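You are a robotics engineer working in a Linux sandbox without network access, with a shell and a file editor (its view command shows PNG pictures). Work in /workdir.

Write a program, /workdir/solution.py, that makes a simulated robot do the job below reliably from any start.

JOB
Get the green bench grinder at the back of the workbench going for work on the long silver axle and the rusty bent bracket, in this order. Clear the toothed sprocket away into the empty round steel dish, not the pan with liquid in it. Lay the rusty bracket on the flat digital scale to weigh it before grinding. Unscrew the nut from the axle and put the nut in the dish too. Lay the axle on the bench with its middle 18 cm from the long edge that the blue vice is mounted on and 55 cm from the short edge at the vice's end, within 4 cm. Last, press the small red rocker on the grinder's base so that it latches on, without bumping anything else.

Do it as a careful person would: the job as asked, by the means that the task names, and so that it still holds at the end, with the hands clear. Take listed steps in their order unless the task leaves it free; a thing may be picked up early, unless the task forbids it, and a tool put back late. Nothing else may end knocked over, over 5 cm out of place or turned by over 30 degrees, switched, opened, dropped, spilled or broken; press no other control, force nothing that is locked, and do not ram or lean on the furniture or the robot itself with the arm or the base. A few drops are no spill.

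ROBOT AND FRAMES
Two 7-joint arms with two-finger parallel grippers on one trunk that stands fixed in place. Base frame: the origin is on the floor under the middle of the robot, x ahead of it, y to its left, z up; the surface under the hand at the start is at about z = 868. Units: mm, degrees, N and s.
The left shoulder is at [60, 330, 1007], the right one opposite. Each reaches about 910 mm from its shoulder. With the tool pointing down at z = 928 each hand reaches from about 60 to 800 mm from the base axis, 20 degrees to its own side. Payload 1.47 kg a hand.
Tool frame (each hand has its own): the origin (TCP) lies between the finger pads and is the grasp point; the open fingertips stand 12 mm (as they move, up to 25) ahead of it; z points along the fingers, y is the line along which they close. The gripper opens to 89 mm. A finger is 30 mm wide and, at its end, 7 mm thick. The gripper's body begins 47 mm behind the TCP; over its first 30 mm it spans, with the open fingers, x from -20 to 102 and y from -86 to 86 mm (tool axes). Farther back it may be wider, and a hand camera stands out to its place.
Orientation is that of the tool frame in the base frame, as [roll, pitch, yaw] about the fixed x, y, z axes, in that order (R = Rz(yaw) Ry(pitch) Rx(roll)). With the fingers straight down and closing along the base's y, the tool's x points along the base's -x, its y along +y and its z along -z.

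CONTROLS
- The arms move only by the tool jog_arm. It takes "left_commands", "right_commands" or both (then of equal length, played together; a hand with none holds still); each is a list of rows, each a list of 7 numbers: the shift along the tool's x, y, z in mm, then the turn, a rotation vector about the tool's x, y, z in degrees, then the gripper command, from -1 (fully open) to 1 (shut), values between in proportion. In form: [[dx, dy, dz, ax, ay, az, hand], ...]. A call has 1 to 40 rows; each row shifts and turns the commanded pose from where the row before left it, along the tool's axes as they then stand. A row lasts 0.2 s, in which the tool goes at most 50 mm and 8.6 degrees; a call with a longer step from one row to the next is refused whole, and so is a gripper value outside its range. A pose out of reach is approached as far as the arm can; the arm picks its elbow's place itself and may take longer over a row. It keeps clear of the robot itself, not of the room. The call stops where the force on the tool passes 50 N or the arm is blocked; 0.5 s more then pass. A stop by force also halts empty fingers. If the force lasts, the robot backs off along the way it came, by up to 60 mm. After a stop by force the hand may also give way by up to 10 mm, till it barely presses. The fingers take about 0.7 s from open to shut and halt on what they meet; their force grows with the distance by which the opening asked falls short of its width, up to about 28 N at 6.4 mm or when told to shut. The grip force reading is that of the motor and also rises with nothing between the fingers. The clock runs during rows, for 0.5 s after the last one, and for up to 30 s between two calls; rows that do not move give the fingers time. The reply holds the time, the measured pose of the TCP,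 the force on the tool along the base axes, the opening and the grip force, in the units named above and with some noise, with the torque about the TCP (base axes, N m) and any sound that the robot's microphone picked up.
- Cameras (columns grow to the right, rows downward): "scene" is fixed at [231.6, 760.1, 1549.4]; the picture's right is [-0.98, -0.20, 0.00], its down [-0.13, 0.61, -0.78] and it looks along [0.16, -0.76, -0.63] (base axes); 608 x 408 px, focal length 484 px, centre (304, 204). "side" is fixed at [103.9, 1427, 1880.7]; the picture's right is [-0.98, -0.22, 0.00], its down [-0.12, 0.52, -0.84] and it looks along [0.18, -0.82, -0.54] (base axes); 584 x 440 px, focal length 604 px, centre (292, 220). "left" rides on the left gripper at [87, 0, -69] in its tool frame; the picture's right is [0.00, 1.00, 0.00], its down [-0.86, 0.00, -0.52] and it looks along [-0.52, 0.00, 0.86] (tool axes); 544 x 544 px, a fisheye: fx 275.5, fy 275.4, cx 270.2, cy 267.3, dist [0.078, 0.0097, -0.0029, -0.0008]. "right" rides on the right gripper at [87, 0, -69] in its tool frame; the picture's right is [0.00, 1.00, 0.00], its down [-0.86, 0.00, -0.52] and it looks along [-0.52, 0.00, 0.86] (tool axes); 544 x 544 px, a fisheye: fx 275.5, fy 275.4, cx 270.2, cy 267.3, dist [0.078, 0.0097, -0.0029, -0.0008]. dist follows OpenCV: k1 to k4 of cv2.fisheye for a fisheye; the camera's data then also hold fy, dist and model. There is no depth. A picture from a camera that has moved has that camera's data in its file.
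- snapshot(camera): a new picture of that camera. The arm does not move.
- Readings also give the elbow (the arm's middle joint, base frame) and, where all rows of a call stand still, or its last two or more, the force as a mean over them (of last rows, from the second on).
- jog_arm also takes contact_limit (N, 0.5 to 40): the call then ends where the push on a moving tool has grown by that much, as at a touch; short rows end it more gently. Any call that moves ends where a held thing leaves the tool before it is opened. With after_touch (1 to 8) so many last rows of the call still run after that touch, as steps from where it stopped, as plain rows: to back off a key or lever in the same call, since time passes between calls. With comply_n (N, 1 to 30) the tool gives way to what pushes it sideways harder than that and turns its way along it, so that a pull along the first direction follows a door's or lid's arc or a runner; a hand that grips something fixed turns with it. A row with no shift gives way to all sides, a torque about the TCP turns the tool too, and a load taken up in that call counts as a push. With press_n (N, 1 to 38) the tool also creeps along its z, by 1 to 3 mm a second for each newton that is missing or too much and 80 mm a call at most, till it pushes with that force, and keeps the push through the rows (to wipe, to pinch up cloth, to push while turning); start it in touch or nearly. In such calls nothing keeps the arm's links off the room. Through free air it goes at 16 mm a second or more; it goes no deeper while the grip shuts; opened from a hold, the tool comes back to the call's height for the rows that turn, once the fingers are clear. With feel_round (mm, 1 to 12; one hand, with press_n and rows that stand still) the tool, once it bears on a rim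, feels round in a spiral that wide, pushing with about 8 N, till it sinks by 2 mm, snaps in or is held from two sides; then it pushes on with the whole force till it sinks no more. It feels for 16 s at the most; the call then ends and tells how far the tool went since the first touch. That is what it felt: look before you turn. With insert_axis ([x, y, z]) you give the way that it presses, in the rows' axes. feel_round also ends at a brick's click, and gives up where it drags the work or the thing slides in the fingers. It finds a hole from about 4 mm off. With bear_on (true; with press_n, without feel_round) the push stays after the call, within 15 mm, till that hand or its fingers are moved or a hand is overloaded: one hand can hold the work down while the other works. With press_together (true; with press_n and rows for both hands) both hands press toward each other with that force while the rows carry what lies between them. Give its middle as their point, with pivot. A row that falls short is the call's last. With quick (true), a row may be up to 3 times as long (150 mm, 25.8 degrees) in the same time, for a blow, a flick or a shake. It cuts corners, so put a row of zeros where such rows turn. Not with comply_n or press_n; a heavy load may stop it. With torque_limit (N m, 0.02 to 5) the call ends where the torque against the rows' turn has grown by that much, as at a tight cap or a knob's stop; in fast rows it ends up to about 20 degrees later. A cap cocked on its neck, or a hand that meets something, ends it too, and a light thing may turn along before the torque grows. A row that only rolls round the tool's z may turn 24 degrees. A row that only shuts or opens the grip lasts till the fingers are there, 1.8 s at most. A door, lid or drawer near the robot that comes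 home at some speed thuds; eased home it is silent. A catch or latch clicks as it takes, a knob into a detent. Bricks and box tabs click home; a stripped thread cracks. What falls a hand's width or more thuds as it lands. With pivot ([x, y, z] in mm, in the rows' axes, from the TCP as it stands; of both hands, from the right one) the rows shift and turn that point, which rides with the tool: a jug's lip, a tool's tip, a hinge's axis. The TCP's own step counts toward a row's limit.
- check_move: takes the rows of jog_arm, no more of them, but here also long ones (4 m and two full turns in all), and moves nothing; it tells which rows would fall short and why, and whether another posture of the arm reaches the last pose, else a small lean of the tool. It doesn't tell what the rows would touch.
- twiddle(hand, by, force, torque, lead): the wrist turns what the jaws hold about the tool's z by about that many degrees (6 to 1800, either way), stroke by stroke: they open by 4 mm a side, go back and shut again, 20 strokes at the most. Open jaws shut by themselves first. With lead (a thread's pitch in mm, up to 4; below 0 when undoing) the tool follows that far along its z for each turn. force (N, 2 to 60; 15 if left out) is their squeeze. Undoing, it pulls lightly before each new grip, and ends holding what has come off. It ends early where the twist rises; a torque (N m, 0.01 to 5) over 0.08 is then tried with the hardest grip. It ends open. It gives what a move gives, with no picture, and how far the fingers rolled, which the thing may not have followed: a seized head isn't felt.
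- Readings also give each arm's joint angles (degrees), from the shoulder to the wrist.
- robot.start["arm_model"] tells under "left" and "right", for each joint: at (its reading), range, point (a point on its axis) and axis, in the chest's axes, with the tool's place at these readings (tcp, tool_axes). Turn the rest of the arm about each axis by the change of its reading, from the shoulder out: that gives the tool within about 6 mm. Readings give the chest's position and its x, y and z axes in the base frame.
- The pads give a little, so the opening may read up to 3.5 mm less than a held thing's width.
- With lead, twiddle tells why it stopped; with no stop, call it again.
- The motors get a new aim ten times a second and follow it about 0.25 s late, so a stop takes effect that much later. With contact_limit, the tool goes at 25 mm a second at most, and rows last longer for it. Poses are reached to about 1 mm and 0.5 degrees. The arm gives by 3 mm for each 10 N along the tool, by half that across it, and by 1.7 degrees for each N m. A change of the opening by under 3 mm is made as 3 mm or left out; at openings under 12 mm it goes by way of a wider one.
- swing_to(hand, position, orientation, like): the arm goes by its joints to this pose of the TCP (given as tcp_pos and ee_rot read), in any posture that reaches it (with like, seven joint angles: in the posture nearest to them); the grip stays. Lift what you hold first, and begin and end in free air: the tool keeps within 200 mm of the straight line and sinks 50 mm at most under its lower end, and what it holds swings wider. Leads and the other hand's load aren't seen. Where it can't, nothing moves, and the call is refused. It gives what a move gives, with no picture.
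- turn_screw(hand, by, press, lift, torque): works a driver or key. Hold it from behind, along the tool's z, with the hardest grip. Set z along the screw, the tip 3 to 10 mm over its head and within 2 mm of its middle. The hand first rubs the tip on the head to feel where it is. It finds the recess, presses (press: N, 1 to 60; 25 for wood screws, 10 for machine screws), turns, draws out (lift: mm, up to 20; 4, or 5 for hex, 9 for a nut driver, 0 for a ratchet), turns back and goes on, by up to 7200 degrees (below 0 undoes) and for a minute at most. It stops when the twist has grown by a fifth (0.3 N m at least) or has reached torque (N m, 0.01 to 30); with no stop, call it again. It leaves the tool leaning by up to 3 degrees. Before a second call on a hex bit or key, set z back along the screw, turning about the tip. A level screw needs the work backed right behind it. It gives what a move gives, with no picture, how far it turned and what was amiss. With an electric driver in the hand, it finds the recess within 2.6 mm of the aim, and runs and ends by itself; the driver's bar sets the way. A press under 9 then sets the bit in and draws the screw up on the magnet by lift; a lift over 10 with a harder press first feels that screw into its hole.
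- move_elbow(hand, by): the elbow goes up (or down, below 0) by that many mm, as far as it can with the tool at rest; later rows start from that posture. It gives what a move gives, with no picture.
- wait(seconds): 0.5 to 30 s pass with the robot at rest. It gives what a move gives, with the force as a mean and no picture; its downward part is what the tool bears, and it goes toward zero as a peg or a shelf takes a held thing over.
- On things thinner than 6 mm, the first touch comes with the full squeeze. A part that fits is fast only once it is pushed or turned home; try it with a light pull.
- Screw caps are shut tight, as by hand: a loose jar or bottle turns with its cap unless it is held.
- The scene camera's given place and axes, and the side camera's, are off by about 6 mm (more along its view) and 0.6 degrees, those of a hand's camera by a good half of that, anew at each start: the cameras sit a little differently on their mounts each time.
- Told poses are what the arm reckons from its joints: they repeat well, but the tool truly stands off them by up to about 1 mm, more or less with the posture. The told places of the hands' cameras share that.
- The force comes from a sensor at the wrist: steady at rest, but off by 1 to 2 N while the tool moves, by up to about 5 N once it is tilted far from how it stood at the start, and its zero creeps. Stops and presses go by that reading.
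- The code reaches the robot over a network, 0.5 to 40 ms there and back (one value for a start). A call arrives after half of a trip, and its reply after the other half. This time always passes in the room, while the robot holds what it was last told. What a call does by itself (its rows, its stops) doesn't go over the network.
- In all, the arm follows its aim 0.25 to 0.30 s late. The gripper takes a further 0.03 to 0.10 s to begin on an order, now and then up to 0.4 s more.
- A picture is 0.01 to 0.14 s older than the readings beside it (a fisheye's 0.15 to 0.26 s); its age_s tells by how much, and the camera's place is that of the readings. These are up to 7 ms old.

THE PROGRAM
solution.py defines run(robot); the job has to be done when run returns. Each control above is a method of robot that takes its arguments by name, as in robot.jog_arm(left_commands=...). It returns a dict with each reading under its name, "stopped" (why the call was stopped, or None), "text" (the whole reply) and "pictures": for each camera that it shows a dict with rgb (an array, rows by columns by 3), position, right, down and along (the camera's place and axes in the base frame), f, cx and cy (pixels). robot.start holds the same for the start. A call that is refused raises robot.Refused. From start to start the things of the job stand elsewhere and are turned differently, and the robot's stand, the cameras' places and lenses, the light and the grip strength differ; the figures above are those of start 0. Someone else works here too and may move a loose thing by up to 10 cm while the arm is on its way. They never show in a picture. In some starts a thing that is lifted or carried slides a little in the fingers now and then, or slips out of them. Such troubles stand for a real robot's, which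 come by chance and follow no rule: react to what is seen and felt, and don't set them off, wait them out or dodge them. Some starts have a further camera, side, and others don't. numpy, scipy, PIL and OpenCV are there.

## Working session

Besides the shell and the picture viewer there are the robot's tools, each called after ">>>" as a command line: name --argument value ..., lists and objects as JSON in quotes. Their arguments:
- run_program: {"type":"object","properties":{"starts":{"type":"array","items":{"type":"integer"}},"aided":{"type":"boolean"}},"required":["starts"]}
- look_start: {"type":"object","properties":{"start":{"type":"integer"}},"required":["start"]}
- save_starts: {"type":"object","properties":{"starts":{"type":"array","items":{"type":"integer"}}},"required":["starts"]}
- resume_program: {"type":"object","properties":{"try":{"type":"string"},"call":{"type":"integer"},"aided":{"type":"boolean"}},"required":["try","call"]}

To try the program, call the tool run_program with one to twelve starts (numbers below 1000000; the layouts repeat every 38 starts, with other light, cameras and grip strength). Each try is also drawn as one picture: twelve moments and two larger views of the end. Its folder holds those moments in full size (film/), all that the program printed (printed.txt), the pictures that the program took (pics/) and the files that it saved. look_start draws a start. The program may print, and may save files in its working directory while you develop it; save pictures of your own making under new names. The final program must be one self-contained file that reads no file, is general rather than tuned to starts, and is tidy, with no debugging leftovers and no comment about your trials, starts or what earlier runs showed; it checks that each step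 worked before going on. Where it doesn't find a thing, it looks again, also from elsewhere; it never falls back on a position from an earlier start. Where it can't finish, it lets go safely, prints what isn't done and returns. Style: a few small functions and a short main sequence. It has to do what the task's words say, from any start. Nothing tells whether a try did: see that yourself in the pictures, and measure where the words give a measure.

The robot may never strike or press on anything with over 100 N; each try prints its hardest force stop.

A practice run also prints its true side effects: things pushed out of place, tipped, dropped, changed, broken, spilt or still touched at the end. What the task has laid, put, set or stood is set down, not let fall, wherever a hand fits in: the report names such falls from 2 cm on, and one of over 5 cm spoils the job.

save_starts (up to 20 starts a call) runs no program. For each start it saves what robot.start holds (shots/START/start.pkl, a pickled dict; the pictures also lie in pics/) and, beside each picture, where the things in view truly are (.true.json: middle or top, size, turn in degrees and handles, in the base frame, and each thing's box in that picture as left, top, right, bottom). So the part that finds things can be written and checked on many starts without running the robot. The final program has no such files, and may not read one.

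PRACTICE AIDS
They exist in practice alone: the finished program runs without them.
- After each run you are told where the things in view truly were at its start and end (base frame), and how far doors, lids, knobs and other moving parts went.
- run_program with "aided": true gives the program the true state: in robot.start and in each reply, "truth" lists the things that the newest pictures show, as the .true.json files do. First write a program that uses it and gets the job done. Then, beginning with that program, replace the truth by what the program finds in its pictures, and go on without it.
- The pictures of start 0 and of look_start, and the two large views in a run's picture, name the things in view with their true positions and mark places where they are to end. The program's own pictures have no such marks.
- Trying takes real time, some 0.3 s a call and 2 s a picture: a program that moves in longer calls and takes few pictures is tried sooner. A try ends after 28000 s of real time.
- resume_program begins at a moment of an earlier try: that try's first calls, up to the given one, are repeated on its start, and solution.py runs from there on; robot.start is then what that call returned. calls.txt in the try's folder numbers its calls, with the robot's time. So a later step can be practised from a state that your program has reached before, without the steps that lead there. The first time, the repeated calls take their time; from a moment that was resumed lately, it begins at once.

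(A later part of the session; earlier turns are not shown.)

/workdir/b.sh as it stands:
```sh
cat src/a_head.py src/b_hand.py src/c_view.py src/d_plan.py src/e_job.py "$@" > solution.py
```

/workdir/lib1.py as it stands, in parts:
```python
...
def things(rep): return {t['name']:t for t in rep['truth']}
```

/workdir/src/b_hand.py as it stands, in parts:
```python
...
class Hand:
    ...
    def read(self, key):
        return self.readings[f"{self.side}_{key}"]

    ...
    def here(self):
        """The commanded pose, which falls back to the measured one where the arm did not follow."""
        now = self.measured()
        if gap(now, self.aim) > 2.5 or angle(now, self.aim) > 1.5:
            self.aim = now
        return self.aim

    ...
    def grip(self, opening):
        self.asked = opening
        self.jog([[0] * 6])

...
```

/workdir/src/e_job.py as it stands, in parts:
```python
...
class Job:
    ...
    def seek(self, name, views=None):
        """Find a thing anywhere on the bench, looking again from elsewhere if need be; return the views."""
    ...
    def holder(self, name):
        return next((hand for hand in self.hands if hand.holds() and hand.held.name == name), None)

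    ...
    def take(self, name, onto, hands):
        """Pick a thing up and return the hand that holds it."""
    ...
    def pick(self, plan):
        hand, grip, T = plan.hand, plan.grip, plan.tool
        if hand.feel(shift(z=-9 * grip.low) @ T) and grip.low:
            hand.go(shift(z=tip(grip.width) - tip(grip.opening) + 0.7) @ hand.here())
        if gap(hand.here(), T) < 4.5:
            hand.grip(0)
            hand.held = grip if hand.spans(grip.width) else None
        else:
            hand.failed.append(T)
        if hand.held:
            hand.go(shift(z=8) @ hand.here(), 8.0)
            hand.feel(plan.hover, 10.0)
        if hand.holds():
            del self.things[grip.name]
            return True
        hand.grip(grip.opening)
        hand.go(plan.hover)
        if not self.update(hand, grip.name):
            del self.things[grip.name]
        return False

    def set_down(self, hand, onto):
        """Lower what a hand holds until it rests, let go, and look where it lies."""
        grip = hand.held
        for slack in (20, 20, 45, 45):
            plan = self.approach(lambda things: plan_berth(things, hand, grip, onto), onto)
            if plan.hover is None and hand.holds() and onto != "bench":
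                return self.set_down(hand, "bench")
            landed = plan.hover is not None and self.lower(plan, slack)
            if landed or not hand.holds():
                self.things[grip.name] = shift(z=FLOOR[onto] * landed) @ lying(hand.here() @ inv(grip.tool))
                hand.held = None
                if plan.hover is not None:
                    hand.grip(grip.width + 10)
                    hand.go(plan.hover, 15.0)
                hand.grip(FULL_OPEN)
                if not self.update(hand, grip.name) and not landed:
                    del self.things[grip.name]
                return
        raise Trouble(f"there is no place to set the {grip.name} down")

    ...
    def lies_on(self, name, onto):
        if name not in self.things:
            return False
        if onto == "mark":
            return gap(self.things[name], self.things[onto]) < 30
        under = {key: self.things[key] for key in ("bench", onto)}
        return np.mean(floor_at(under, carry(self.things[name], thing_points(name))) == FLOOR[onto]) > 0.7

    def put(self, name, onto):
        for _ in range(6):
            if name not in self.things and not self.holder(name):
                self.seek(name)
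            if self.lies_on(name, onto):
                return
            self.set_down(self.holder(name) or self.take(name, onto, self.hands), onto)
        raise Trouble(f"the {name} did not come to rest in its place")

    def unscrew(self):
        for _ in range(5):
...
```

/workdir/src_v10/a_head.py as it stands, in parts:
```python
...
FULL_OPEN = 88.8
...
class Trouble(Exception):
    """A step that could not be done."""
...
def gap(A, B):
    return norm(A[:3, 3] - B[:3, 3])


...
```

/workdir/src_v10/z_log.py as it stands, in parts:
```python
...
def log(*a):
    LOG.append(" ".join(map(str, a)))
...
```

>>> run_program --starts '[20,21,22,24,25,26,27,31]' --aided true

```text
start 20: the program ran to its end; ended at 624 s after 184 calls; force stops 0; side effects: none; picture: runs/014_start20/film.png
truly, at the start (base frame, mm): greasy drive sprocket middle [401.0, 164.0, 873.0], turned 146.0 degrees; steel parts dish middle [380.0, 0.0, 889.0], turned -90.0 degrees; rusty exhaust hanger middle [552.0, -89.0, 885.0], turned 152.0 degrees; kitchen scale pan top [598.0, 170.0, 886.0], turned -90.0 degrees; front wheel axle middle [280.0, 159.0, 878.0], turned 0.0 degrees; workbench top [600.0, 548.0, 868.0], turned -90.0 degrees; bench grinder switch middle [695.0, -120.0, 896.0], turned to -7.0 degrees (shut -7.0, open 7.0); vice jaw middle [250.0, -170.0, 938.0], slid to 0.0 (shut 0.0, open 80.0); vice screw bar middle [175.0, -170.0, 914.0], turned to 0.0 degrees (shut 0.0, open 200.0); axle nut middle [280.0, 67.0, 878.0], turned 0.0 degrees; kitchen scale tare button middle [494.0, 115.0, 887.0], slid to -0.0 (shut 0.0, open 2.0); kitchen scale middle [580.0, 170.0, 877.0], turned -90.0 degrees; bench grinder wheels middle [770.0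, -120.0, 993.0], turned to 0.0 degrees (shut 0.0, open 180.0); round engine cover middle [572.0, 414.0, 877.0], turned -70.0 degrees
truly, at the end (base frame, mm): greasy drive sprocket middle [390.0, -8.0, 887.0], turned 114.0 degrees; steel parts dish middle [380.0, 0.0, 889.0], turned -90.0 degrees; rusty exhaust hanger middle [598.0, 168.0, 903.0], turned -141.0 degrees; kitchen scale pan top [598.0, 170.0, 886.0], turned -90.0 degrees; front wheel axle middle [420.0, 210.0, 876.0], turned 180.0 degrees; workbench top [600.0, 548.0, 868.0], turned -90.0 degrees; bench grinder switch middle [695.0, -120.0, 896.0], turned to 7.0 degrees (shut -7.0, open 7.0); red sorting tray middle [470.0, -570.0, 978.0], turned -90.0 degrees; yellow sorting tray middle [470.0, -705.0, 978.0], turned -86.0 degrees; vice jaw middle [250.0, -170.0, 938.0], slid to 0.0 (shut 0.0, open 80.0); degreaser spray bottle trigger middle [670.0, -529.0, 1140.0], turned to -0.0 degrees (shut 0.0, open 20.0); vice screw bar middle [175.0, -170.0, 914.0], turned to 0.0 degrees (shut 0.0, open 200.0)
truly, parts that move: bench grinder switch turns from -7 (shut) to 7 (open) degrees: -7 at the start, -7 to 7 on the way, 7 at the end; vice jaw slides from 0 (shut) to 80 (open) mm: 0 at the start, 0 to 0 on the way, 0 at the end; vice screw bar turns from 0 (shut) to 200 (open) degrees: 0 at the start, 0 to 0 on the way, 0 at the end; kitchen scale tare button slides from 0 (shut) to 2 (open) mm: -0 at the start, -0 to -0 on the way, -0 at the end; bench grinder wheels turns from 0 (shut) to 180 (open) degrees: 0 at the start, 0 to 11514.9 on the way, 11514.9 at the end; degreaser spray bottle trigger turns from 0 (shut) to 20 (open) degrees: -0 at the start, -0 to -0 on the way, -0 at the end
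['move_sprocket', 'move_bracket', 'move_axle']
real time 1015 cpu 91

start 21: the program ran to its end; ended at 672 s after 200 calls; force stops 0; side effects: none; picture: runs/014_start21/film.png
truly, at the start (base frame, mm): greasy drive sprocket middle [293.0, 400.0, 873.0], turned -161.0 degrees; steel parts dish middle [534.0, -3.0, 889.0], turned -118.0 degrees; rusty exhaust hanger middle [578.0, -213.0, 885.0], turned -131.0 degrees; kitchen scale pan top [598.0, 220.0, 886.0], turned -90.0 degrees; front wheel axle middle [280.0, 209.0, 878.0], turned 0.0 degrees; workbench top [600.0, 598.0, 868.0], turned -90.0 degrees; bench grinder switch middle [695.0, -70.0, 896.0], turned to -7.0 degrees (shut -7.0, open 7.0); vice jaw middle [250.0, -120.0, 938.0], slid to 0.0 (shut 0.0, open 80.0); vice screw bar middle [175.0, -120.0, 914.0], turned to 0.0 degrees (shut 0.0, open 200.0); axle nut middle [280.0, 117.0, 878.0], turned 0.0 degrees; kitchen scale tare button middle [494.0, 165.0, 887.0], slid to -0.0 (shut 0.0, open 2.0); kitchen scale middle [580.0, 220.0, 877.0], turned -90.0 degrees
truly, at the end (base frame, mm): greasy drive sprocket middle [546.0, -5.0, 887.0], turned 144.0 degrees; steel parts dish middle [534.0, -3.0, 889.0], turned -118.0 degrees; rusty exhaust hanger middle [600.0, 220.0, 903.0], turned 80.0 degrees; kitchen scale pan top [598.0, 220.0, 886.0], turned -90.0 degrees; front wheel axle middle [418.0, 264.0, 876.0], turned -180.0 degrees; workbench top [600.0, 598.0, 868.0], turned -90.0 degrees; bench grinder switch middle [695.0, -70.0, 896.0], turned to 7.0 degrees (shut -7.0, open 7.0); red sorting tray middle [470.0, -520.0, 978.0], turned -90.0 degrees; yellow sorting tray middle [470.0, -655.0, 978.0],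 turned -86.0 degrees; green sorting tray middle [470.0, -790.0, 978.0], turned -82.0 degrees
truly, parts that move: bench grinder switch turns from -7 (shut) to 7 (open) degrees: -7 at the start, -7 to 7 on the way, 7 at the end; vice jaw slides from 0 (shut) to 80 (open) mm: 0 at the start, 0 to 0 on the way, 0 at the end; vice screw bar turns from 0 (shut) to 200 (open) degrees: 0 at the start, 0 to 0 on the way, 0 at the end; kitchen scale tare button slides from 0 (shut) to 2 (open) mm: -0 at the start, -0 to -0 on the way, -0 at the end; degreaser spray bottle trigger turns from 0 (shut) to 20 (open) degrees: -0 at the start, -0 to -0 on the way, -0 at the end; bench grinder wheels turns from 0 (shut) to 180 (open) degrees: 0 at the start, 0 to 15135.9 on the way, 15135.9 at the end
['move_dish', 'move_scale']
real time 1080 cpu 91

start 22: the program ran to its end; ended at 272 s after 98 calls; force stops 0; side effects: exhaust hanger was dropped, not set down; picture: runs/014_start22/film.png
truly, at the start (base frame, mm): greasy drive sprocket middle [382.0, 294.0, 873.0], turned 13.0 degrees; steel parts dish middle [561.0, -68.0, 889.0], turned 7.0 degrees; rusty exhaust hanger middle [569.0, -230.0, 885.0], turned 137.0 degrees; kitchen scale pan top [598.0, 170.0, 886.0], turned -90.0 degrees; front wheel axle middle [280.0, 159.0, 878.0], turned 0.0 degrees; workbench top [600.0, 547.0, 868.0], turned -90.0 degrees; bench grinder switch middle [694.0, -120.0, 896.0], turned to -7.0 degrees (shut -7.0, open 7.0); vice jaw middle [250.0, -170.0, 938.0], slid to 0.0 (shut 0.0, open 80.0); axle nut middle [280.0, 67.0, 878.0], turned 0.0 degrees; kitchen scale tare button middle [494.0, 115.0, 887.0], slid to -0.0 (shut 0.0, open 2.0); vice screw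 bar middle [175.0, -170.0, 914.0], turned to 0.0 degrees (shut 0.0, open 200.0); kitchen scale middle [580.0, 170.0, 877.0], turned -90.0 degrees; bench grinder wheels middle [770.0, -120.0, 993.0], turned to 0.0 degrees (shut 0.0, open 180.0)
truly, at the end (base frame, mm): greasy drive sprocket middle [571.0, -78.0, 887.0], turned -15.0 degrees; steel parts dish middle [557.0, -66.0, 889.0], turned 5.0 degrees; rusty exhaust hanger middle [556.0, -66.0, 910.0], turned 118.0 degrees; kitchen scale pan top [598.0, 170.0, 886.0], turned -90.0 degrees; front wheel axle middle [280.0, 159.0, 878.0], turned 0.0 degrees; workbench top [600.0, 547.0, 868.0], turned -90.0 degrees; bench grinder switch middle [694.0, -120.0, 896.0], turned to -7.0 degrees (shut -7.0, open 7.0); red sorting tray middle [470.0, -570.0, 978.0], turned -90.0 degrees; yellow sorting tray middle [470.0, -705.0, 978.0], turned -86.0 degrees; vice jaw middle [250.0, -170.0, 938.0], slid to 0.0 (shut 0.0, open 80.0); vice screw bar middle [175.0, -170.0, 914.0], turned to 0.0 degrees (shut 0.0, open 200.0)
truly, parts that move: bench grinder switch turns from -7 (shut) to 7 (open) degrees: -7 at the start, -7 to -7 on the way, -7 at the end; vice jaw slides from 0 (shut) to 80 (open) mm: 0 at the start, 0 to 0 on the way, 0 at the end; kitchen scale tare button slides from 0 (shut) to 2 (open) mm: -0 at the start, -0 to -0 on the way, -0 at the end; vice screw bar turns from 0 (shut) to 200 (open) degrees: 0 at the start, 0 to 0 on the way, 0 at the end; bench grinder wheels turns from 0 (shut) to 180 (open) degrees: 0 at the start, 0 to 0 on the way, 0 at the end; degreaser spray bottle trigger turns from 0 (shut) to 20 (open) degrees: -0 at the start, -0 to -0 on the way, -0 at the end
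['drop_bracket', 'drop_nut']
Stopped, as there is no room for a hand at the bracket. Not done: lay the bracket on the scale; unscrew the nut; put the nut in the dish; lay the axle in its place; switch the grinder on
real time 510 cpu 116

start 24: the program ran to its end; ended at 741 s after 241 calls; force stops 0; side effects: none; picture: runs/014_start24/film.png
truly, at the start (base frame, mm): greasy drive sprocket middle [381.0, 155.0, 873.0], turned 155.0 degrees; steel parts dish middle [453.0, -215.0, 889.0], turned -142.0 degrees; rusty exhaust hanger middle [612.0, -151.0, 885.0], turned -105.0 degrees; kitchen scale pan top [598.0, 170.0, 886.0], turned -90.0 degrees; front wheel axle middle [280.0, 159.0, 878.0], turned 0.0 degrees; workbench top [600.0, 547.0, 868.0], turned -90.0 degrees; bench grinder switch middle [694.0, -120.0, 896.0], turned to -7.0 degrees (shut -7.0, open 7.0); vice jaw middle [250.0, -170.0, 938.0], slid to 0.0 (shut 0.0, open 80.0); vice screw bar middle [175.0, -170.0, 914.0], turned to 0.0 degrees (shut 0.0, open 200.0); kitchen scale tare button middle [494.0, 115.0, 887.0], slid to -0.0 (shut 0.0, open 2.0); axle nut middle [280.0, 67.0, 878.0], turned 0.0 degrees; kitchen scale middle [580.0, 170.0, 877.0], turned -90.0 degrees
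truly, at the end (base frame, mm): greasy drive sprocket middle [447.0, -205.0, 887.0], turned 171.0 degrees; steel parts dish middle [453.0, -215.0, 889.0], turned -142.0 degrees; rusty exhaust hanger middle [598.0, 170.0, 903.0], turned 80.0 degrees; kitchen scale pan top [598.0, 170.0, 886.0], turned -90.0 degrees; front wheel axle middle [421.0, 212.0, 876.0], turned 180.0 degrees; workbench top [600.0, 547.0, 868.0], turned -90.0 degrees; bench grinder switch middle [694.0, -120.0, 896.0], turned to 7.0 degrees (shut -7.0, open 7.0); red sorting tray middle [470.0, -570.0, 978.0], turned -90.0 degrees; yellow sorting tray middle [470.0, -705.0, 978.0], turned -86.0 degrees; vice jaw middle [250.0, -170.0, 938.0], slid to 0.0 (shut 0.0, open 80.0); degreaser spray bottle trigger middle [670.0, -529.0, 1140.0], turned to -0.0 degrees (shut 0.0, open 20.0); vice screw bar middle [175.0, -170.0, 914.0], turned to 0.0 degrees (shut 0.0, open 200.0)
truly, parts that move: bench grinder switch turns from -7 (shut) to 7 (open) degrees: -7 at the start, -7 to 7 on the way, 7 at the end; vice jaw slides from 0 (shut) to 80 (open) mm: 0 at the start, 0 to 0 on the way, 0 at the end; vice screw bar turns from 0 (shut) to 200 (open) degrees: 0 at the start, 0 to 0 on the way, 0 at the end; kitchen scale tare button slides from 0 (shut) to 2 (open) mm: -0 at the start, -0 to -0 on the way, -0 at the end; degreaser spray bottle trigger turns from 0 (shut) to 20 (open) degrees: -0 at the start, -0 to -0 on the way, -0 at the end; bench grinder wheels turns from 0 (shut) to 180 (open) degrees: 0 at the start, 0 to 12709.9 on the way, 12709.9 at the end
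['drop_bracket', 'drop_axle']
real time 1158 cpu 83

start 25: the program ran to its end; ended at 680 s after 227 calls; force stops 0; side effects: wheel axle was dropped, not set down; picture: runs/014_start25/film.png
truly, at the start (base frame, mm): greasy drive sprocket middle [400.0, 348.0, 873.0], turned 106.0 degrees; steel parts dish middle [380.0, 0.0, 889.0], turned -90.0 degrees; rusty exhaust hanger middle [621.0, -90.0, 885.0], turned -45.0 degrees; kitchen scale pan top [598.0, 170.0, 886.0], turned -90.0 degrees; front wheel axle middle [280.0, 159.0, 878.0], turned 0.0 degrees; workbench top [600.0, 548.0, 868.0], turned -90.0 degrees; bench grinder switch middle [695.0, -120.0, 896.0], turned to -7.0 degrees (shut -7.0, open 7.0); axle nut middle [280.0, 67.0, 878.0], turned 0.0 degrees; kitchen scale tare button middle [494.0, 115.0, 887.0], slid to -0.0 (shut 0.0, open 2.0); vice jaw middle [250.0, -170.0, 938.0], slid to 0.0 (shut 0.0, open 80.0); kitchen scale middle [580.0, 170.0, 877.0], turned -90.0 degrees; vice screw bar middle [175.0, -170.0, 914.0], turned to 0.0 degrees (shut 0.0, open 200.0); round engine cover middle [572.0, 414.0, 877.0], turned -70.0 degrees
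truly, at the end (base frame, mm): greasy drive sprocket middle [390.0, -7.0, 887.0], turned 57.0 degrees; steel parts dish middle [380.0, 0.0, 889.0], turned -90.0 degrees; rusty exhaust hanger middle [598.0, 170.0, 903.0], turned -120.0 degrees; kitchen scale pan top [598.0, 170.0, 886.0], turned -90.0 degrees; front wheel axle middle [420.0, 203.0, 876.0], turned 2.0 degrees; workbench top [600.0, 548.0, 868.0], turned -90.0 degrees; bench grinder switch middle [695.0, -120.0, 896.0], turned to 7.0 degrees (shut -7.0, open 7.0); red sorting tray middle [470.0, -570.0, 978.0], turned -90.0 degrees; yellow sorting tray middle [470.0, -705.0, 978.0], turned -86.0 degrees; vice jaw middle [250.0, -170.0, 938.0], slid to 0.0 (shut 0.0, open 80.0); vice screw bar middle [175.0, -170.0, 914.0], turned to 0.0 degrees (shut 0.0, open 200.0)
truly, parts that move: bench grinder switch turns from -7 (shut) to 7 (open) degrees: -7 at the start, -7 to 7 on the way, 7 at the end; kitchen scale tare button slides from 0 (shut) to 2 (open) mm: -0 at the start, -0 to -0 on the way, -0 at the end; vice jaw slides from 0 (shut) to 80 (open) mm: 0 at the start, 0 to 0 on the way, 0 at the end; vice screw bar turns from 0 (shut) to 200 (open) degrees: 0 at the start, 0 to 0 on the way, 0 at the end; degreaser spray bottle trigger turns from 0 (shut) to 20 (open) degrees: -0 at the start, -0 to -0 on the way, -0 at the end; bench grinder wheels turns from 0 (shut) to 180 (open) degrees: 0 at the start, 0 to 12130.5 on the way, 12130.5 at the end
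['drop_shaft', 'move_dish', 'move_sprocket']
real time 1086 cpu 82

start 26: the program ran to its end; ended at 647 s after 209 calls; force stops 0; side effects: none; picture: runs/014_start26/film.png
truly, at the start (base frame, mm): greasy drive sprocket middle [401.0, 286.0, 873.0], turned -51.0 degrees; steel parts dish middle [380.0, 0.0, 889.0], turned -90.0 degrees; rusty exhaust hanger middle [542.0, -57.0, 885.0], turned 107.0 degrees; kitchen scale pan top [598.0, 170.0, 886.0], turned -90.0 degrees; front wheel axle middle [280.0, 159.0, 878.0], turned 0.0 degrees; workbench top [600.0, 547.0, 868.0], turned -90.0 degrees; bench grinder switch middle [694.0, -120.0, 896.0], turned to -7.0 degrees (shut -7.0, open 7.0); vice jaw middle [250.0, -170.0, 938.0], slid to 0.0 (shut 0.0, open 80.0); axle nut middle [280.0, 67.0, 878.0], turned 0.0 degrees; kitchen scale tare button middle [494.0, 115.0, 887.0], slid to -0.0 (shut 0.0, open 2.0); vice screw bar middle [175.0, -170.0, 914.0], turned to 0.0 degrees (shut 0.0, open 200.0); kitchen scale middle [580.0, 170.0, 877.0], turned -90.0 degrees
truly, at the end (base frame, mm): greasy drive sprocket middle [392.0, -8.0, 887.0], turned -91.0 degrees; steel parts dish middle [380.0, 0.0, 889.0], turned -90.0 degrees; rusty exhaust hanger middle [597.0, 171.0, 903.0], turned 161.0 degrees; kitchen scale pan top [598.0, 170.0, 886.0], turned -90.0 degrees; front wheel axle middle [532.0, -58.0, 876.0], turned -150.0 degrees; workbench top [600.0, 547.0, 868.0], turned -90.0 degrees; bench grinder switch middle [694.0, -120.0, 896.0], turned to -7.0 degrees (shut -7.0, open 7.0); red sorting tray middle [470.0, -570.0, 978.0], turned -90.0 degrees; yellow sorting tray middle [470.0, -705.0, 978.0], turned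 -86.0 degrees; vice jaw middle [250.0, -170.0, 938.0], slid to 0.0 (shut 0.0, open 80.0); degreaser spray bottle trigger middle [670.0, -529.0, 1140.0], turned to -0.0 degrees (shut 0.0, open 20.0); vice screw bar middle [175.0, -170.0, 914.0], turned to 0.0 degrees (shut 0.0, open 200.0)
truly, parts that move: bench grinder switch turns from -7 (shut) to 7 (open) degrees: -7 at the start, -7 to -7 on the way, -7 at the end; vice jaw slides from 0 (shut) to 80 (open) mm: 0 at the start, 0 to 0 on the way, 0 at the end; kitchen scale tare button slides from 0 (shut) to 2 (open) mm: -0 at the start, -0 to -0 on the way, -0 at the end; vice screw bar turns from 0 (shut) to 200 (open) degrees: 0 at the start, 0 to 0 on the way, 0 at the end; degreaser spray bottle trigger turns from 0 (shut) to 20 (open) degrees: -0 at the start, -0 to -0 on the way, -0 at the end; bench grinder wheels turns from 0 (shut) to 180 (open) degrees: 0 at the start, 0 to 0 on the way, 0 at the end
['drop_bracket', 'drop_nut', 'move_scale']
Stopped, as there is no room for a hand at the nut. Not done: put the nut in the dish; lay the axle in its place; switch the grinder on
real time 1040 cpu 84

start 27: the program ran to its end; ended at 767 s after 294 calls; force stops 0; side effects: none; picture: runs/014_start27/film.png
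truly, at the start (base frame, mm): greasy drive sprocket middle [436.0, 340.0, 873.0], turned -3.0 degrees; steel parts dish middle [452.0, 27.0, 889.0], turned 85.0 degrees; rusty exhaust hanger middle [620.0, -33.0, 885.0], turned 116.0 degrees; kitchen scale pan top [648.0, 220.0, 886.0], turned -90.0 degrees; front wheel axle middle [330.0, 209.0, 878.0], turned 0.0 degrees; workbench top [650.0, 597.0, 868.0], turned -90.0 degrees; bench grinder switch middle [744.0, -70.0, 896.0], turned to -7.0 degrees (shut -7.0, open 7.0); vice jaw middle [300.0, -120.0, 938.0], slid to 0.0 (shut 0.0, open 80.0); vice screw bar middle [225.0, -120.0, 914.0], turned to 0.0 degrees (shut 0.0, open 200.0); axle nut middle [330.0, 117.0, 878.0], turned 0.0 degrees; kitchen scale tare button middle [544.0, 165.0, 887.0], slid to -0.0 (shut 0.0, open 2.0); kitchen scale middle [630.0, 220.0, 877.0], turned -90.0 degrees; round engine cover middle [622.0, 464.0, 877.0], turned -70.0 degrees
truly, at the end (base frame, mm): greasy drive sprocket middle [467.0, 24.0, 887.0], turned -37.0 degrees; steel parts dish middle [452.0, 27.0, 889.0], turned 85.0 degrees; rusty exhaust hanger middle [653.0, 219.0, 903.0], turned -80.0 degrees; kitchen scale pan top [648.0, 220.0, 886.0], turned -90.0 degrees; front wheel axle middle [359.0, 129.0, 875.0], turned 88.0 degrees; workbench top [650.0, 597.0, 868.0], turned -90.0 degrees; bench grinder switch middle [744.0, -70.0, 896.0], turned to -7.0 degrees (shut -7.0, open 7.0); red sorting tray middle [520.0, -520.0, 978.0], turned -90.0 degrees; yellow sorting tray middle [520.0, -655.0, 978.0], turned -86.0 degrees
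truly, parts that move: bench grinder switch turns from -7 (shut) to 7 (open) degrees: -7 at the start, -7 to -7 on the way, -7 at the end; vice jaw slides from 0 (shut) to 80 (open) mm: 0 at the start, 0 to 0 on the way, 0 at the end; vice screw bar turns from 0 (shut) to 200 (open) degrees: 0 at the start, 0 to 0 on the way, 0 at the end; kitchen scale tare button slides from 0 (shut) to 2 (open) mm: -0 at the start, -0 to -0 on the way, -0 at the end; degreaser spray bottle trigger turns from 0 (shut) to 20 (open) degrees: -0 at the start, -0 to -0 on the way, -0 at the end; bench grinder wheels turns from 0 (shut) to 180 (open) degrees: 0 at the start, 0 to 0 on the way, 0 at the end
['drop_axle', 'drop_nut', 'move_bracket']
Stopped, as the nut would not stay in the fingers. Not done: put the nut in the dish; lay the axle in its place; switch the grinder on
real time 1198 cpu 96

start 31: the program ran to its end; ended at 706 s after 237 calls; force stops 0; side effects: wheel axle was dropped, not set down; picture: runs/014_start31/film.png
truly, at the start (base frame, mm): greasy drive sprocket middle [314.0, 310.0, 873.0], turned 104.0 degrees; steel parts dish middle [330.0, 0.0, 889.0], turned -90.0 degrees; rusty exhaust hanger middle [408.0, -199.0, 885.0], turned 1.0 degrees; kitchen scale pan top [548.0, 170.0, 886.0], turned -90.0 degrees; front wheel axle middle [230.0, 159.0, 878.0], turned 0.0 degrees; workbench top [550.0, 547.0, 868.0], turned -90.0 degrees; bench grinder switch middle [644.0, -120.0, 896.0], turned to -7.0 degrees (shut -7.0, open 7.0); vice jaw middle [200.0, -170.0, 938.0], slid to 0.0 (shut 0.0, open 80.0); kitchen scale tare button middle [444.0, 115.0, 887.0], slid to -0.0 (shut 0.0, open 2.0); axle nut middle [230.0,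 67.0, 878.0], turned 0.0 degrees; kitchen scale middle [530.0, 170.0, 877.0], turned -90.0 degrees; vice screw bar middle [125.0, -170.0, 914.0], turned to 0.0 degrees (shut 0.0, open 200.0); bench grinder wheels middle [720.0, -120.0, 993.0], turned to 0.0 degrees (shut 0.0, open 180.0); round engine cover middle [522.0, 414.0, 877.0], turned -70.0 degrees
truly, at the end (base frame, mm): greasy drive sprocket middle [338.0, -11.0, 887.0], turned 43.0 degrees; steel parts dish middle [330.0, 0.0, 889.0], turned -90.0 degrees; rusty exhaust hanger middle [549.0, 171.0, 903.0], turned 80.0 degrees; kitchen scale pan top [548.0, 170.0, 886.0], turned -90.0 degrees; front wheel axle middle [370.0, 201.0, 876.0], turned -178.0 degrees; workbench top [550.0, 547.0, 868.0], turned -90.0 degrees; bench grinder switch middle [644.0, -120.0, 896.0], turned to 7.0 degrees (shut -7.0, open 7.0); red sorting tray middle [420.0, -570.0, 978.0], turned -90.0 degrees; yellow sorting tray middle [420.0, -705.0, 978.0], turned -86.0 degrees; degreaser spray bottle middle [620.0, -560.0, 1072.0], turned -90.0 degrees; green sorting tray middle [420.0, -840.0, 978.0], turned -82.0 degrees; vice jaw middle [200.0, -170.0, 938.0], slid to 0.0 (shut 0.0, open 80.0); round engine cover middle [522.0, 414.0, 877.0], turned -70.0 degrees
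truly, parts that move: bench grinder switch turns from -7 (shut) to 7 (open) degrees: -7 at the start, -7 to 7 on the way, 7 at the end; vice jaw slides from 0 (shut) to 80 (open) mm: 0 at the start, 0 to 0 on the way, 0 at the end; kitchen scale tare button slides from 0 (shut) to 2 (open) mm: -0 at the start, -0 to -0 on the way, -0 at the end; vice screw bar turns from 0 (shut) to 200 (open) degrees: 0 at the start, 0 to 0 on the way, 0 at the end; bench grinder wheels turns from 0 (shut) to 180 (open) degrees: 0 at the start, 0 to 11225.2 on the way, 11225.2 at the end; degreaser spray bottle trigger turns from 0 (shut) to 20 (open) degrees: -0 at the start, -0 to -0 on the way, -0 at the end
['drop_bracket', 'drop_shaft', 'move_axle']
real time 1138 cpu 89
```

```bash
cd /workdir && for r in 014_start26 014_start27; do echo == $r; sed -n '/STRESS drop drop_nut/,$p' runs/$r/log.txt | grep -v "fit \(scale\|bracket\|dish\|sprocket\)\|tour" | sed 's/E [0-9]* J \[[^]]*\]//; s/; the comm.*//' | cut -c1-150 | head -48; done
```

```text
== 014_start26
STRESS drop drop_nut
 563.6 r grip/travel/travel [397.5, -4.9, 1104.0] w 37.3 F [0.4, 0.3, 0.0]  heard: thud
 564.8 r grip/travel/travel [397.5, -4.9, 1103.0] w 0.0 F [0.3, 0.3, 0.1] 
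 565.5 r grip/holds/hover [397.5, -4.9, 1103.1] w 0.0 F [0.4, 0.2, 0.2] 
 566.9 r grip/set_down/put [397.6, -4.9, 1103.1] w 88.8 F [0.4, 0.3, 0.1] 
   truth: front wheel axle [430.0, 116.0, 1005.0] -> [380.0, 382.0, 947.0] 0.0 89 [935.0, 958.0]
   truth: axle nut [430.0, 40.0, 1058.0] -> [262.0, -74.0, 873.0] 107.0 0 [868.0, 878.0]
   look 18 right ['update', 'set_down', 'put']
     fit nut 0.62 sh 1.00 [447.4  25.7 868. ] 69.9
 574.9 r travel/travel/park [229.1, -519.7, 1189.7] w 88.8 F [-0.1, 0.6, 0.0] 
 579.9 l travel/travel/travel [529.7, -59.4, 999.4] w 11.6 F [-0.5, -0.4, -0.6] 
   truth: front wheel axle [380.0, 382.0, 947.0] -> [530.0, -58.0, 982.0] -150.0 90 [970.0, 994.0]
   look 19 left ['update', 'approach', 'set_down']
 585.9 l travel/travel/travel [529.9, -59.2, 999.0] w 11.6 F [-0.7, 0.0, -1.2] 
 589.9 l feel/lower/set_down [529.7, -59.2, 915.4] w 11.6 F [-0.5, -0.2, -1.4] 
 592.0 l feel/lower/set_down [530.2, -59.3, 898.2] w 11.6 F [-0.6, -0.5, -0.7] 
 593.7 l feel/lower/set_down [530.0, -59.7, 894.0] w 11.6 F [-0.3, 0.5, 0.4]  stopped in row 6 (left hand): TOUCH
 594.7 l grip/set_down/empty_hands [530.2, -59.8, 893.9] w 21.6 F [-0.3, 0.0, 0.2] 
 598.0 l grip/set_down/empty_hands [530.8, -60.1, 998.6] w 88.3 F [-0.4, -0.3, 0.4] 
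   truth: front wheel axle [530.0, -58.0, 982.0] -> [532.0, -58.0, 876.0] -150.0 91 [864.0, 887.0]
   look 20 left ['update', 'set_down', 'empty_hands']
     fit shaft 1.70 sh 1.00 [530.8 -57.5 868. ] 120.0
 608.6 l travel/travel/park [231.9, 519.2, 1195.9] w 88.3 F [-0.1, -0.5, 0.1] 
 611.4 r travel/travel/travel [359.3, -219.3, 1149.6] w 88.8 F [0.6, 1.4, -0.5] 
 615.0 r travel/travel/travel [599.4, -198.9, 1169.4] w 88.8 F [0.6, 1.5, -0.6] 
 617.8 r travel/travel/travel [519.3, -49.3, 1149.7] w 88.8 F [0.9, 1.5, -0.8] 
 621.6 r travel/travel/travel [439.4, -99.7, 1130.3] w 88.8 F [-0.4, 1.2, 0.4] 
 627.3 r travel/travel/park [228.9, -519.9, 1189.9] w 88.8 F [0.0, 1.2, 0.1] 
 629.4 l travel/travel/travel [360.6, 360.0, 1148.7] w 88.3 F [-0.6, 0.5, 0.1] 
 632.8 l travel/travel/travel [601.3, 260.8, 1168.7] w 88.3 F [-0.5, 0.4, 0.2] 
 635.8 l travel/travel/travel [521.4, 71.0, 1147.7] w 88.3 F [-0.2, 0.3, 0.2] 
 639.6 l travel/travel/travel [440.9, 140.3, 1128.2] w 88.3 F [-0.7, -0.5, -0.2] 
     fit nut 1.74 sh 1.00 [261.4 -73.3 868. ] 20.0
 646.6 l travel/travel/park [230.7, 521.3, 1191.0] w 88.3 F [-0.4, 0.2, -0.2] 
== 014_start27
STRESS drop drop_nut
 595.5 r grip/travel/travel [427.2, 28.9, 1100.2] w 34.7 F [0.8, 0.4, -0.3]  heard: thud
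 596.5 r grip/travel/travel [427.2, 28.9, 1100.2] w 0.0 F [0.8, 0.4, -0.4] 
 597.2 r grip/holds/hover [427.2, 28.9, 1100.2] w 0.0 F [0.7, 0.4, -0.3] 
 598.6 r grip/set_down/put [427.2, 29.0, 1100.2] w 88.7 F [0.9, 0.4, -0.5] 
   truth: front wheel axle [437.0, 165.0, 1005.0] -> [386.0, 432.0, 945.0] -178.0 89 [929.0, 960.0]
   truth: axle nut [437.0, 90.0, 1058.0] -> [500.0, 48.0, 890.0] -11.0 22 [880.0, 900.0]
   look 26 right ['update', 'set_down', 'put']
     fit nut 0.71 sh 1.00 [439.5  29.9 882. ] 44.7
 605.5 r travel/travel/park [231.1, -520.3, 1188.8] w 88.7 F [0.6, 0.5, -0.4] 
 608.5 l travel/travel/travel [358.2, 129.7, 998.6] w 10.8 F [0.6, -0.4, -2.7] 
   truth: front wheel axle [386.0, 432.0, 945.0] -> [358.0, 130.0, 979.0] 93.0 89 [963.0, 995.0]
   look 27 left ['update', 'approach', 'set_down']
 611.0 l travel/travel/travel [358.2, 129.8, 998.4] w 10.8 F [0.7, -0.3, -2.2] 
 615.0 l feel/lower/set_down [357.9, 129.9, 915.1] w 10.8 F [0.2, 0.0, -2.1] 
 617.2 l feel/lower/set_down [358.6, 129.7, 897.9] w 10.8 F [0.3, 0.2, -0.2] 
 618.7 l feel/lower/set_down [358.2, 129.2, 894.2] w 10.8 F [0.4, -0.1, 0.6]  stopped in row 5 (left hand): TOUCH
 619.7 l grip/set_down/empty_hands [358.0, 129.4, 893.9] w 22.3 F [0.6, -0.3, -0.1] 
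 622.9 l grip/set_down/empty_hands [358.2, 131.0, 998.7] w 88.7 F [0.2, 0.1, -0.6] 
   truth: front wheel axle [358.0, 130.0, 979.0] -> [359.0, 129.0, 875.0] 88.0 91 [859.0, 892.0]
   look 28 left ['update', 'set_down', 'empty_hands']
     fit shaft 1.56 sh 1.00 [360.1 128.3 868. ] -179.9
 629.0 l travel/travel/park [232.4, 521.1, 1191.4] w 88.7 F [0.9, -0.5, -0.9] 
 632.0 r travel/travel/travel [360.6, -219.6, 1150.7] w 88.7 F [0.7, 0.5, -0.3] 
 635.7 r travel/travel/travel [601.8, -199.4, 1171.5] w 88.7 F [0.9, 0.2, -0.4] 
 638.6 r travel/travel/travel [520.6, -49.6, 1152.2] w 88.7 F [0.7, 0.3, -0.2] 
 642.5 r travel/travel/travel [440.5, -99.1, 1131.5] w 88.7 F [0.8, 0.5, -0.6] 
 648.2 r travel/travel/park [231.1, -520.6, 1188.7] w 88.7 F [0.7, 0.5, -0.2] 
 650.2 l travel/travel/travel [359.8, 359.0, 1149.9] w 88.7 F [0.2, -0.4, -0.4] 
 654.5 l travel/travel/travel [598.4, 260.7, 1170.8] w 88.7 F [0.5, -0.7, -0.2] 
 657.6 l travel/travel/travel [517.5, 70.8, 1150.1] w 88.7 F [0.5, 0.0, -0.2] 
 661.5 l travel/travel/travel [439.8, 139.9, 1130.7] w 88.7 F [0.0, -0.3, 0.1] 
     fit nut 1.24 sh 1.00 [663.8 518.5 868. ] -25.0
 667.3 l grip/hover/approach [440.5, 140.2, 1130.9] w 39.6 F [0.0, -0.2, -0.5] 
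 671.2 l travel/travel/travel [666.7, 517.2, 1000.0] w 39.6 F [0.2, -0.2, -0.7] 
   look 37 left ['update', 'approach', 'take']
     fit nut 1.38 sh 1.00 [665.7 518.9 868. ] 0.0
 675.3 l travel/travel/travel [665.7, 518.7, 998.2] w 39.6 F [0.3, -0.2, -0.6] 
 680.0 l feel/pick/take [666.0, 518.9, 905.8] w 39.6 F [0.3, 0.0, -0.4]  stopped in row 21 (left hand): TOUCH
 680.8 l pick/take/put [665.6, 519.1, 908.3] w 39.6 F [0.5, -0.2, -0.3] 
 681.6 l grip/pick/take [665.6, 519.0, 908.3] w 39.6 F [0.6, 0.0, -0.4] 
 683.0 l pick/take/put [664.9, 519.0, 1000.1] w 39.6 F [0.1, -0.2, -0.3] 
   look 38 left ['update', 'pick', 'take']
     fit nut 1.31 sh 1.00 [662.9 519.  868. ] 35.0
 687.1 l travel/travel/travel [661.9, 519.2, 999.5] w 39.6 F [-0.3, 0.0, -0.7] 
   look 39 left ['update', 'approach', 'take']
     fit nut 1.31 sh 1.00 [664.5 517.5 868. ] 30.0
 690.6 l travel/travel/travel [664.0, 517.7, 999.8] w 39.6 F [0.3, -0.2, -0.6] 
```

```bash
cd /workdir && python - <<'EOF'
def sub(p,a,b):
    s=open(p).read(); assert s.count(a)==1,(p,a,s.count(a)); open(p,'w').write(s.replace(a,b))
sub('src/e_job.py','''    def set_down(self, hand, onto):
        """Lower what a hand holds until it rests, let go, and look where it lies."""''','''    def set_down(self, hand, onto):
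        """Lower what a hand holds until it rests, let go, and look where it lies; False if it fell instead."""''')
sub('src/e_job.py','''                    del self.things[grip.name]
                return
''','''                    del self.things[grip.name]
                return landed
''')
sub('src/e_job.py','''    def put(self, name, onto):
        for _ in range(6):
            if name not in self.things and not self.holder(name):
                self.seek(name)
            if self.lies_on(name, onto):
                return
            self.set_down(self.holder(name) or self.take(name, onto, self.hands), onto)
''','''    def put(self, name, onto):
        """Set a thing down in its place. One that fell there is set down anew, except in the narrow dish."""
        landed = False
        for _ in range(8):
            if name not in self.things and not self.holder(name):
                self.seek(name)
            if self.lies_on(name, onto) and (landed or onto == "dish"):
                return
            landed = self.set_down(self.holder(name) or self.take(name, onto, self.hands), onto)
''')
EOF
cat > src/z_drops.py <<'EOF'


# ---- development only
DROPS = [4]
_travel = Hand.travel
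def travel(self, T, things):
    if self.held and self.held.name == "sprocket" and DROPS[0] > 0 and gap(self.here(), T) > 40:
        DROPS[0] -= 1
        d = norm((T - self.here())[:2, 3]); rng = np.random.default_rng(int(d * 100))
        P = self.here().copy(); P[:2, 3] += (1 - min(rng.uniform(55, 60 + 45 * DROPS[0]), d) / d) * (T - P)[:2, 3]; P[2, 3] = T[2, 3] - 3
        _travel(self, P, things)
        log("STRESS drop"); self.grip(FULL_OPEN); self.grip(0)
        return False
    return _travel(self, T, things)
Hand.travel = travel
_put = Job.put
def put(self, name, onto):
    if name != "sprocket": raise Trouble("the test is over")
    _put(self, name, onto); print("drops", 4 - DROPS[0])
Job.put = put
EOF
sh b.sh src/z_log.py src/z_drops.py && python -c "import solution"
```

```text
(no output)
```

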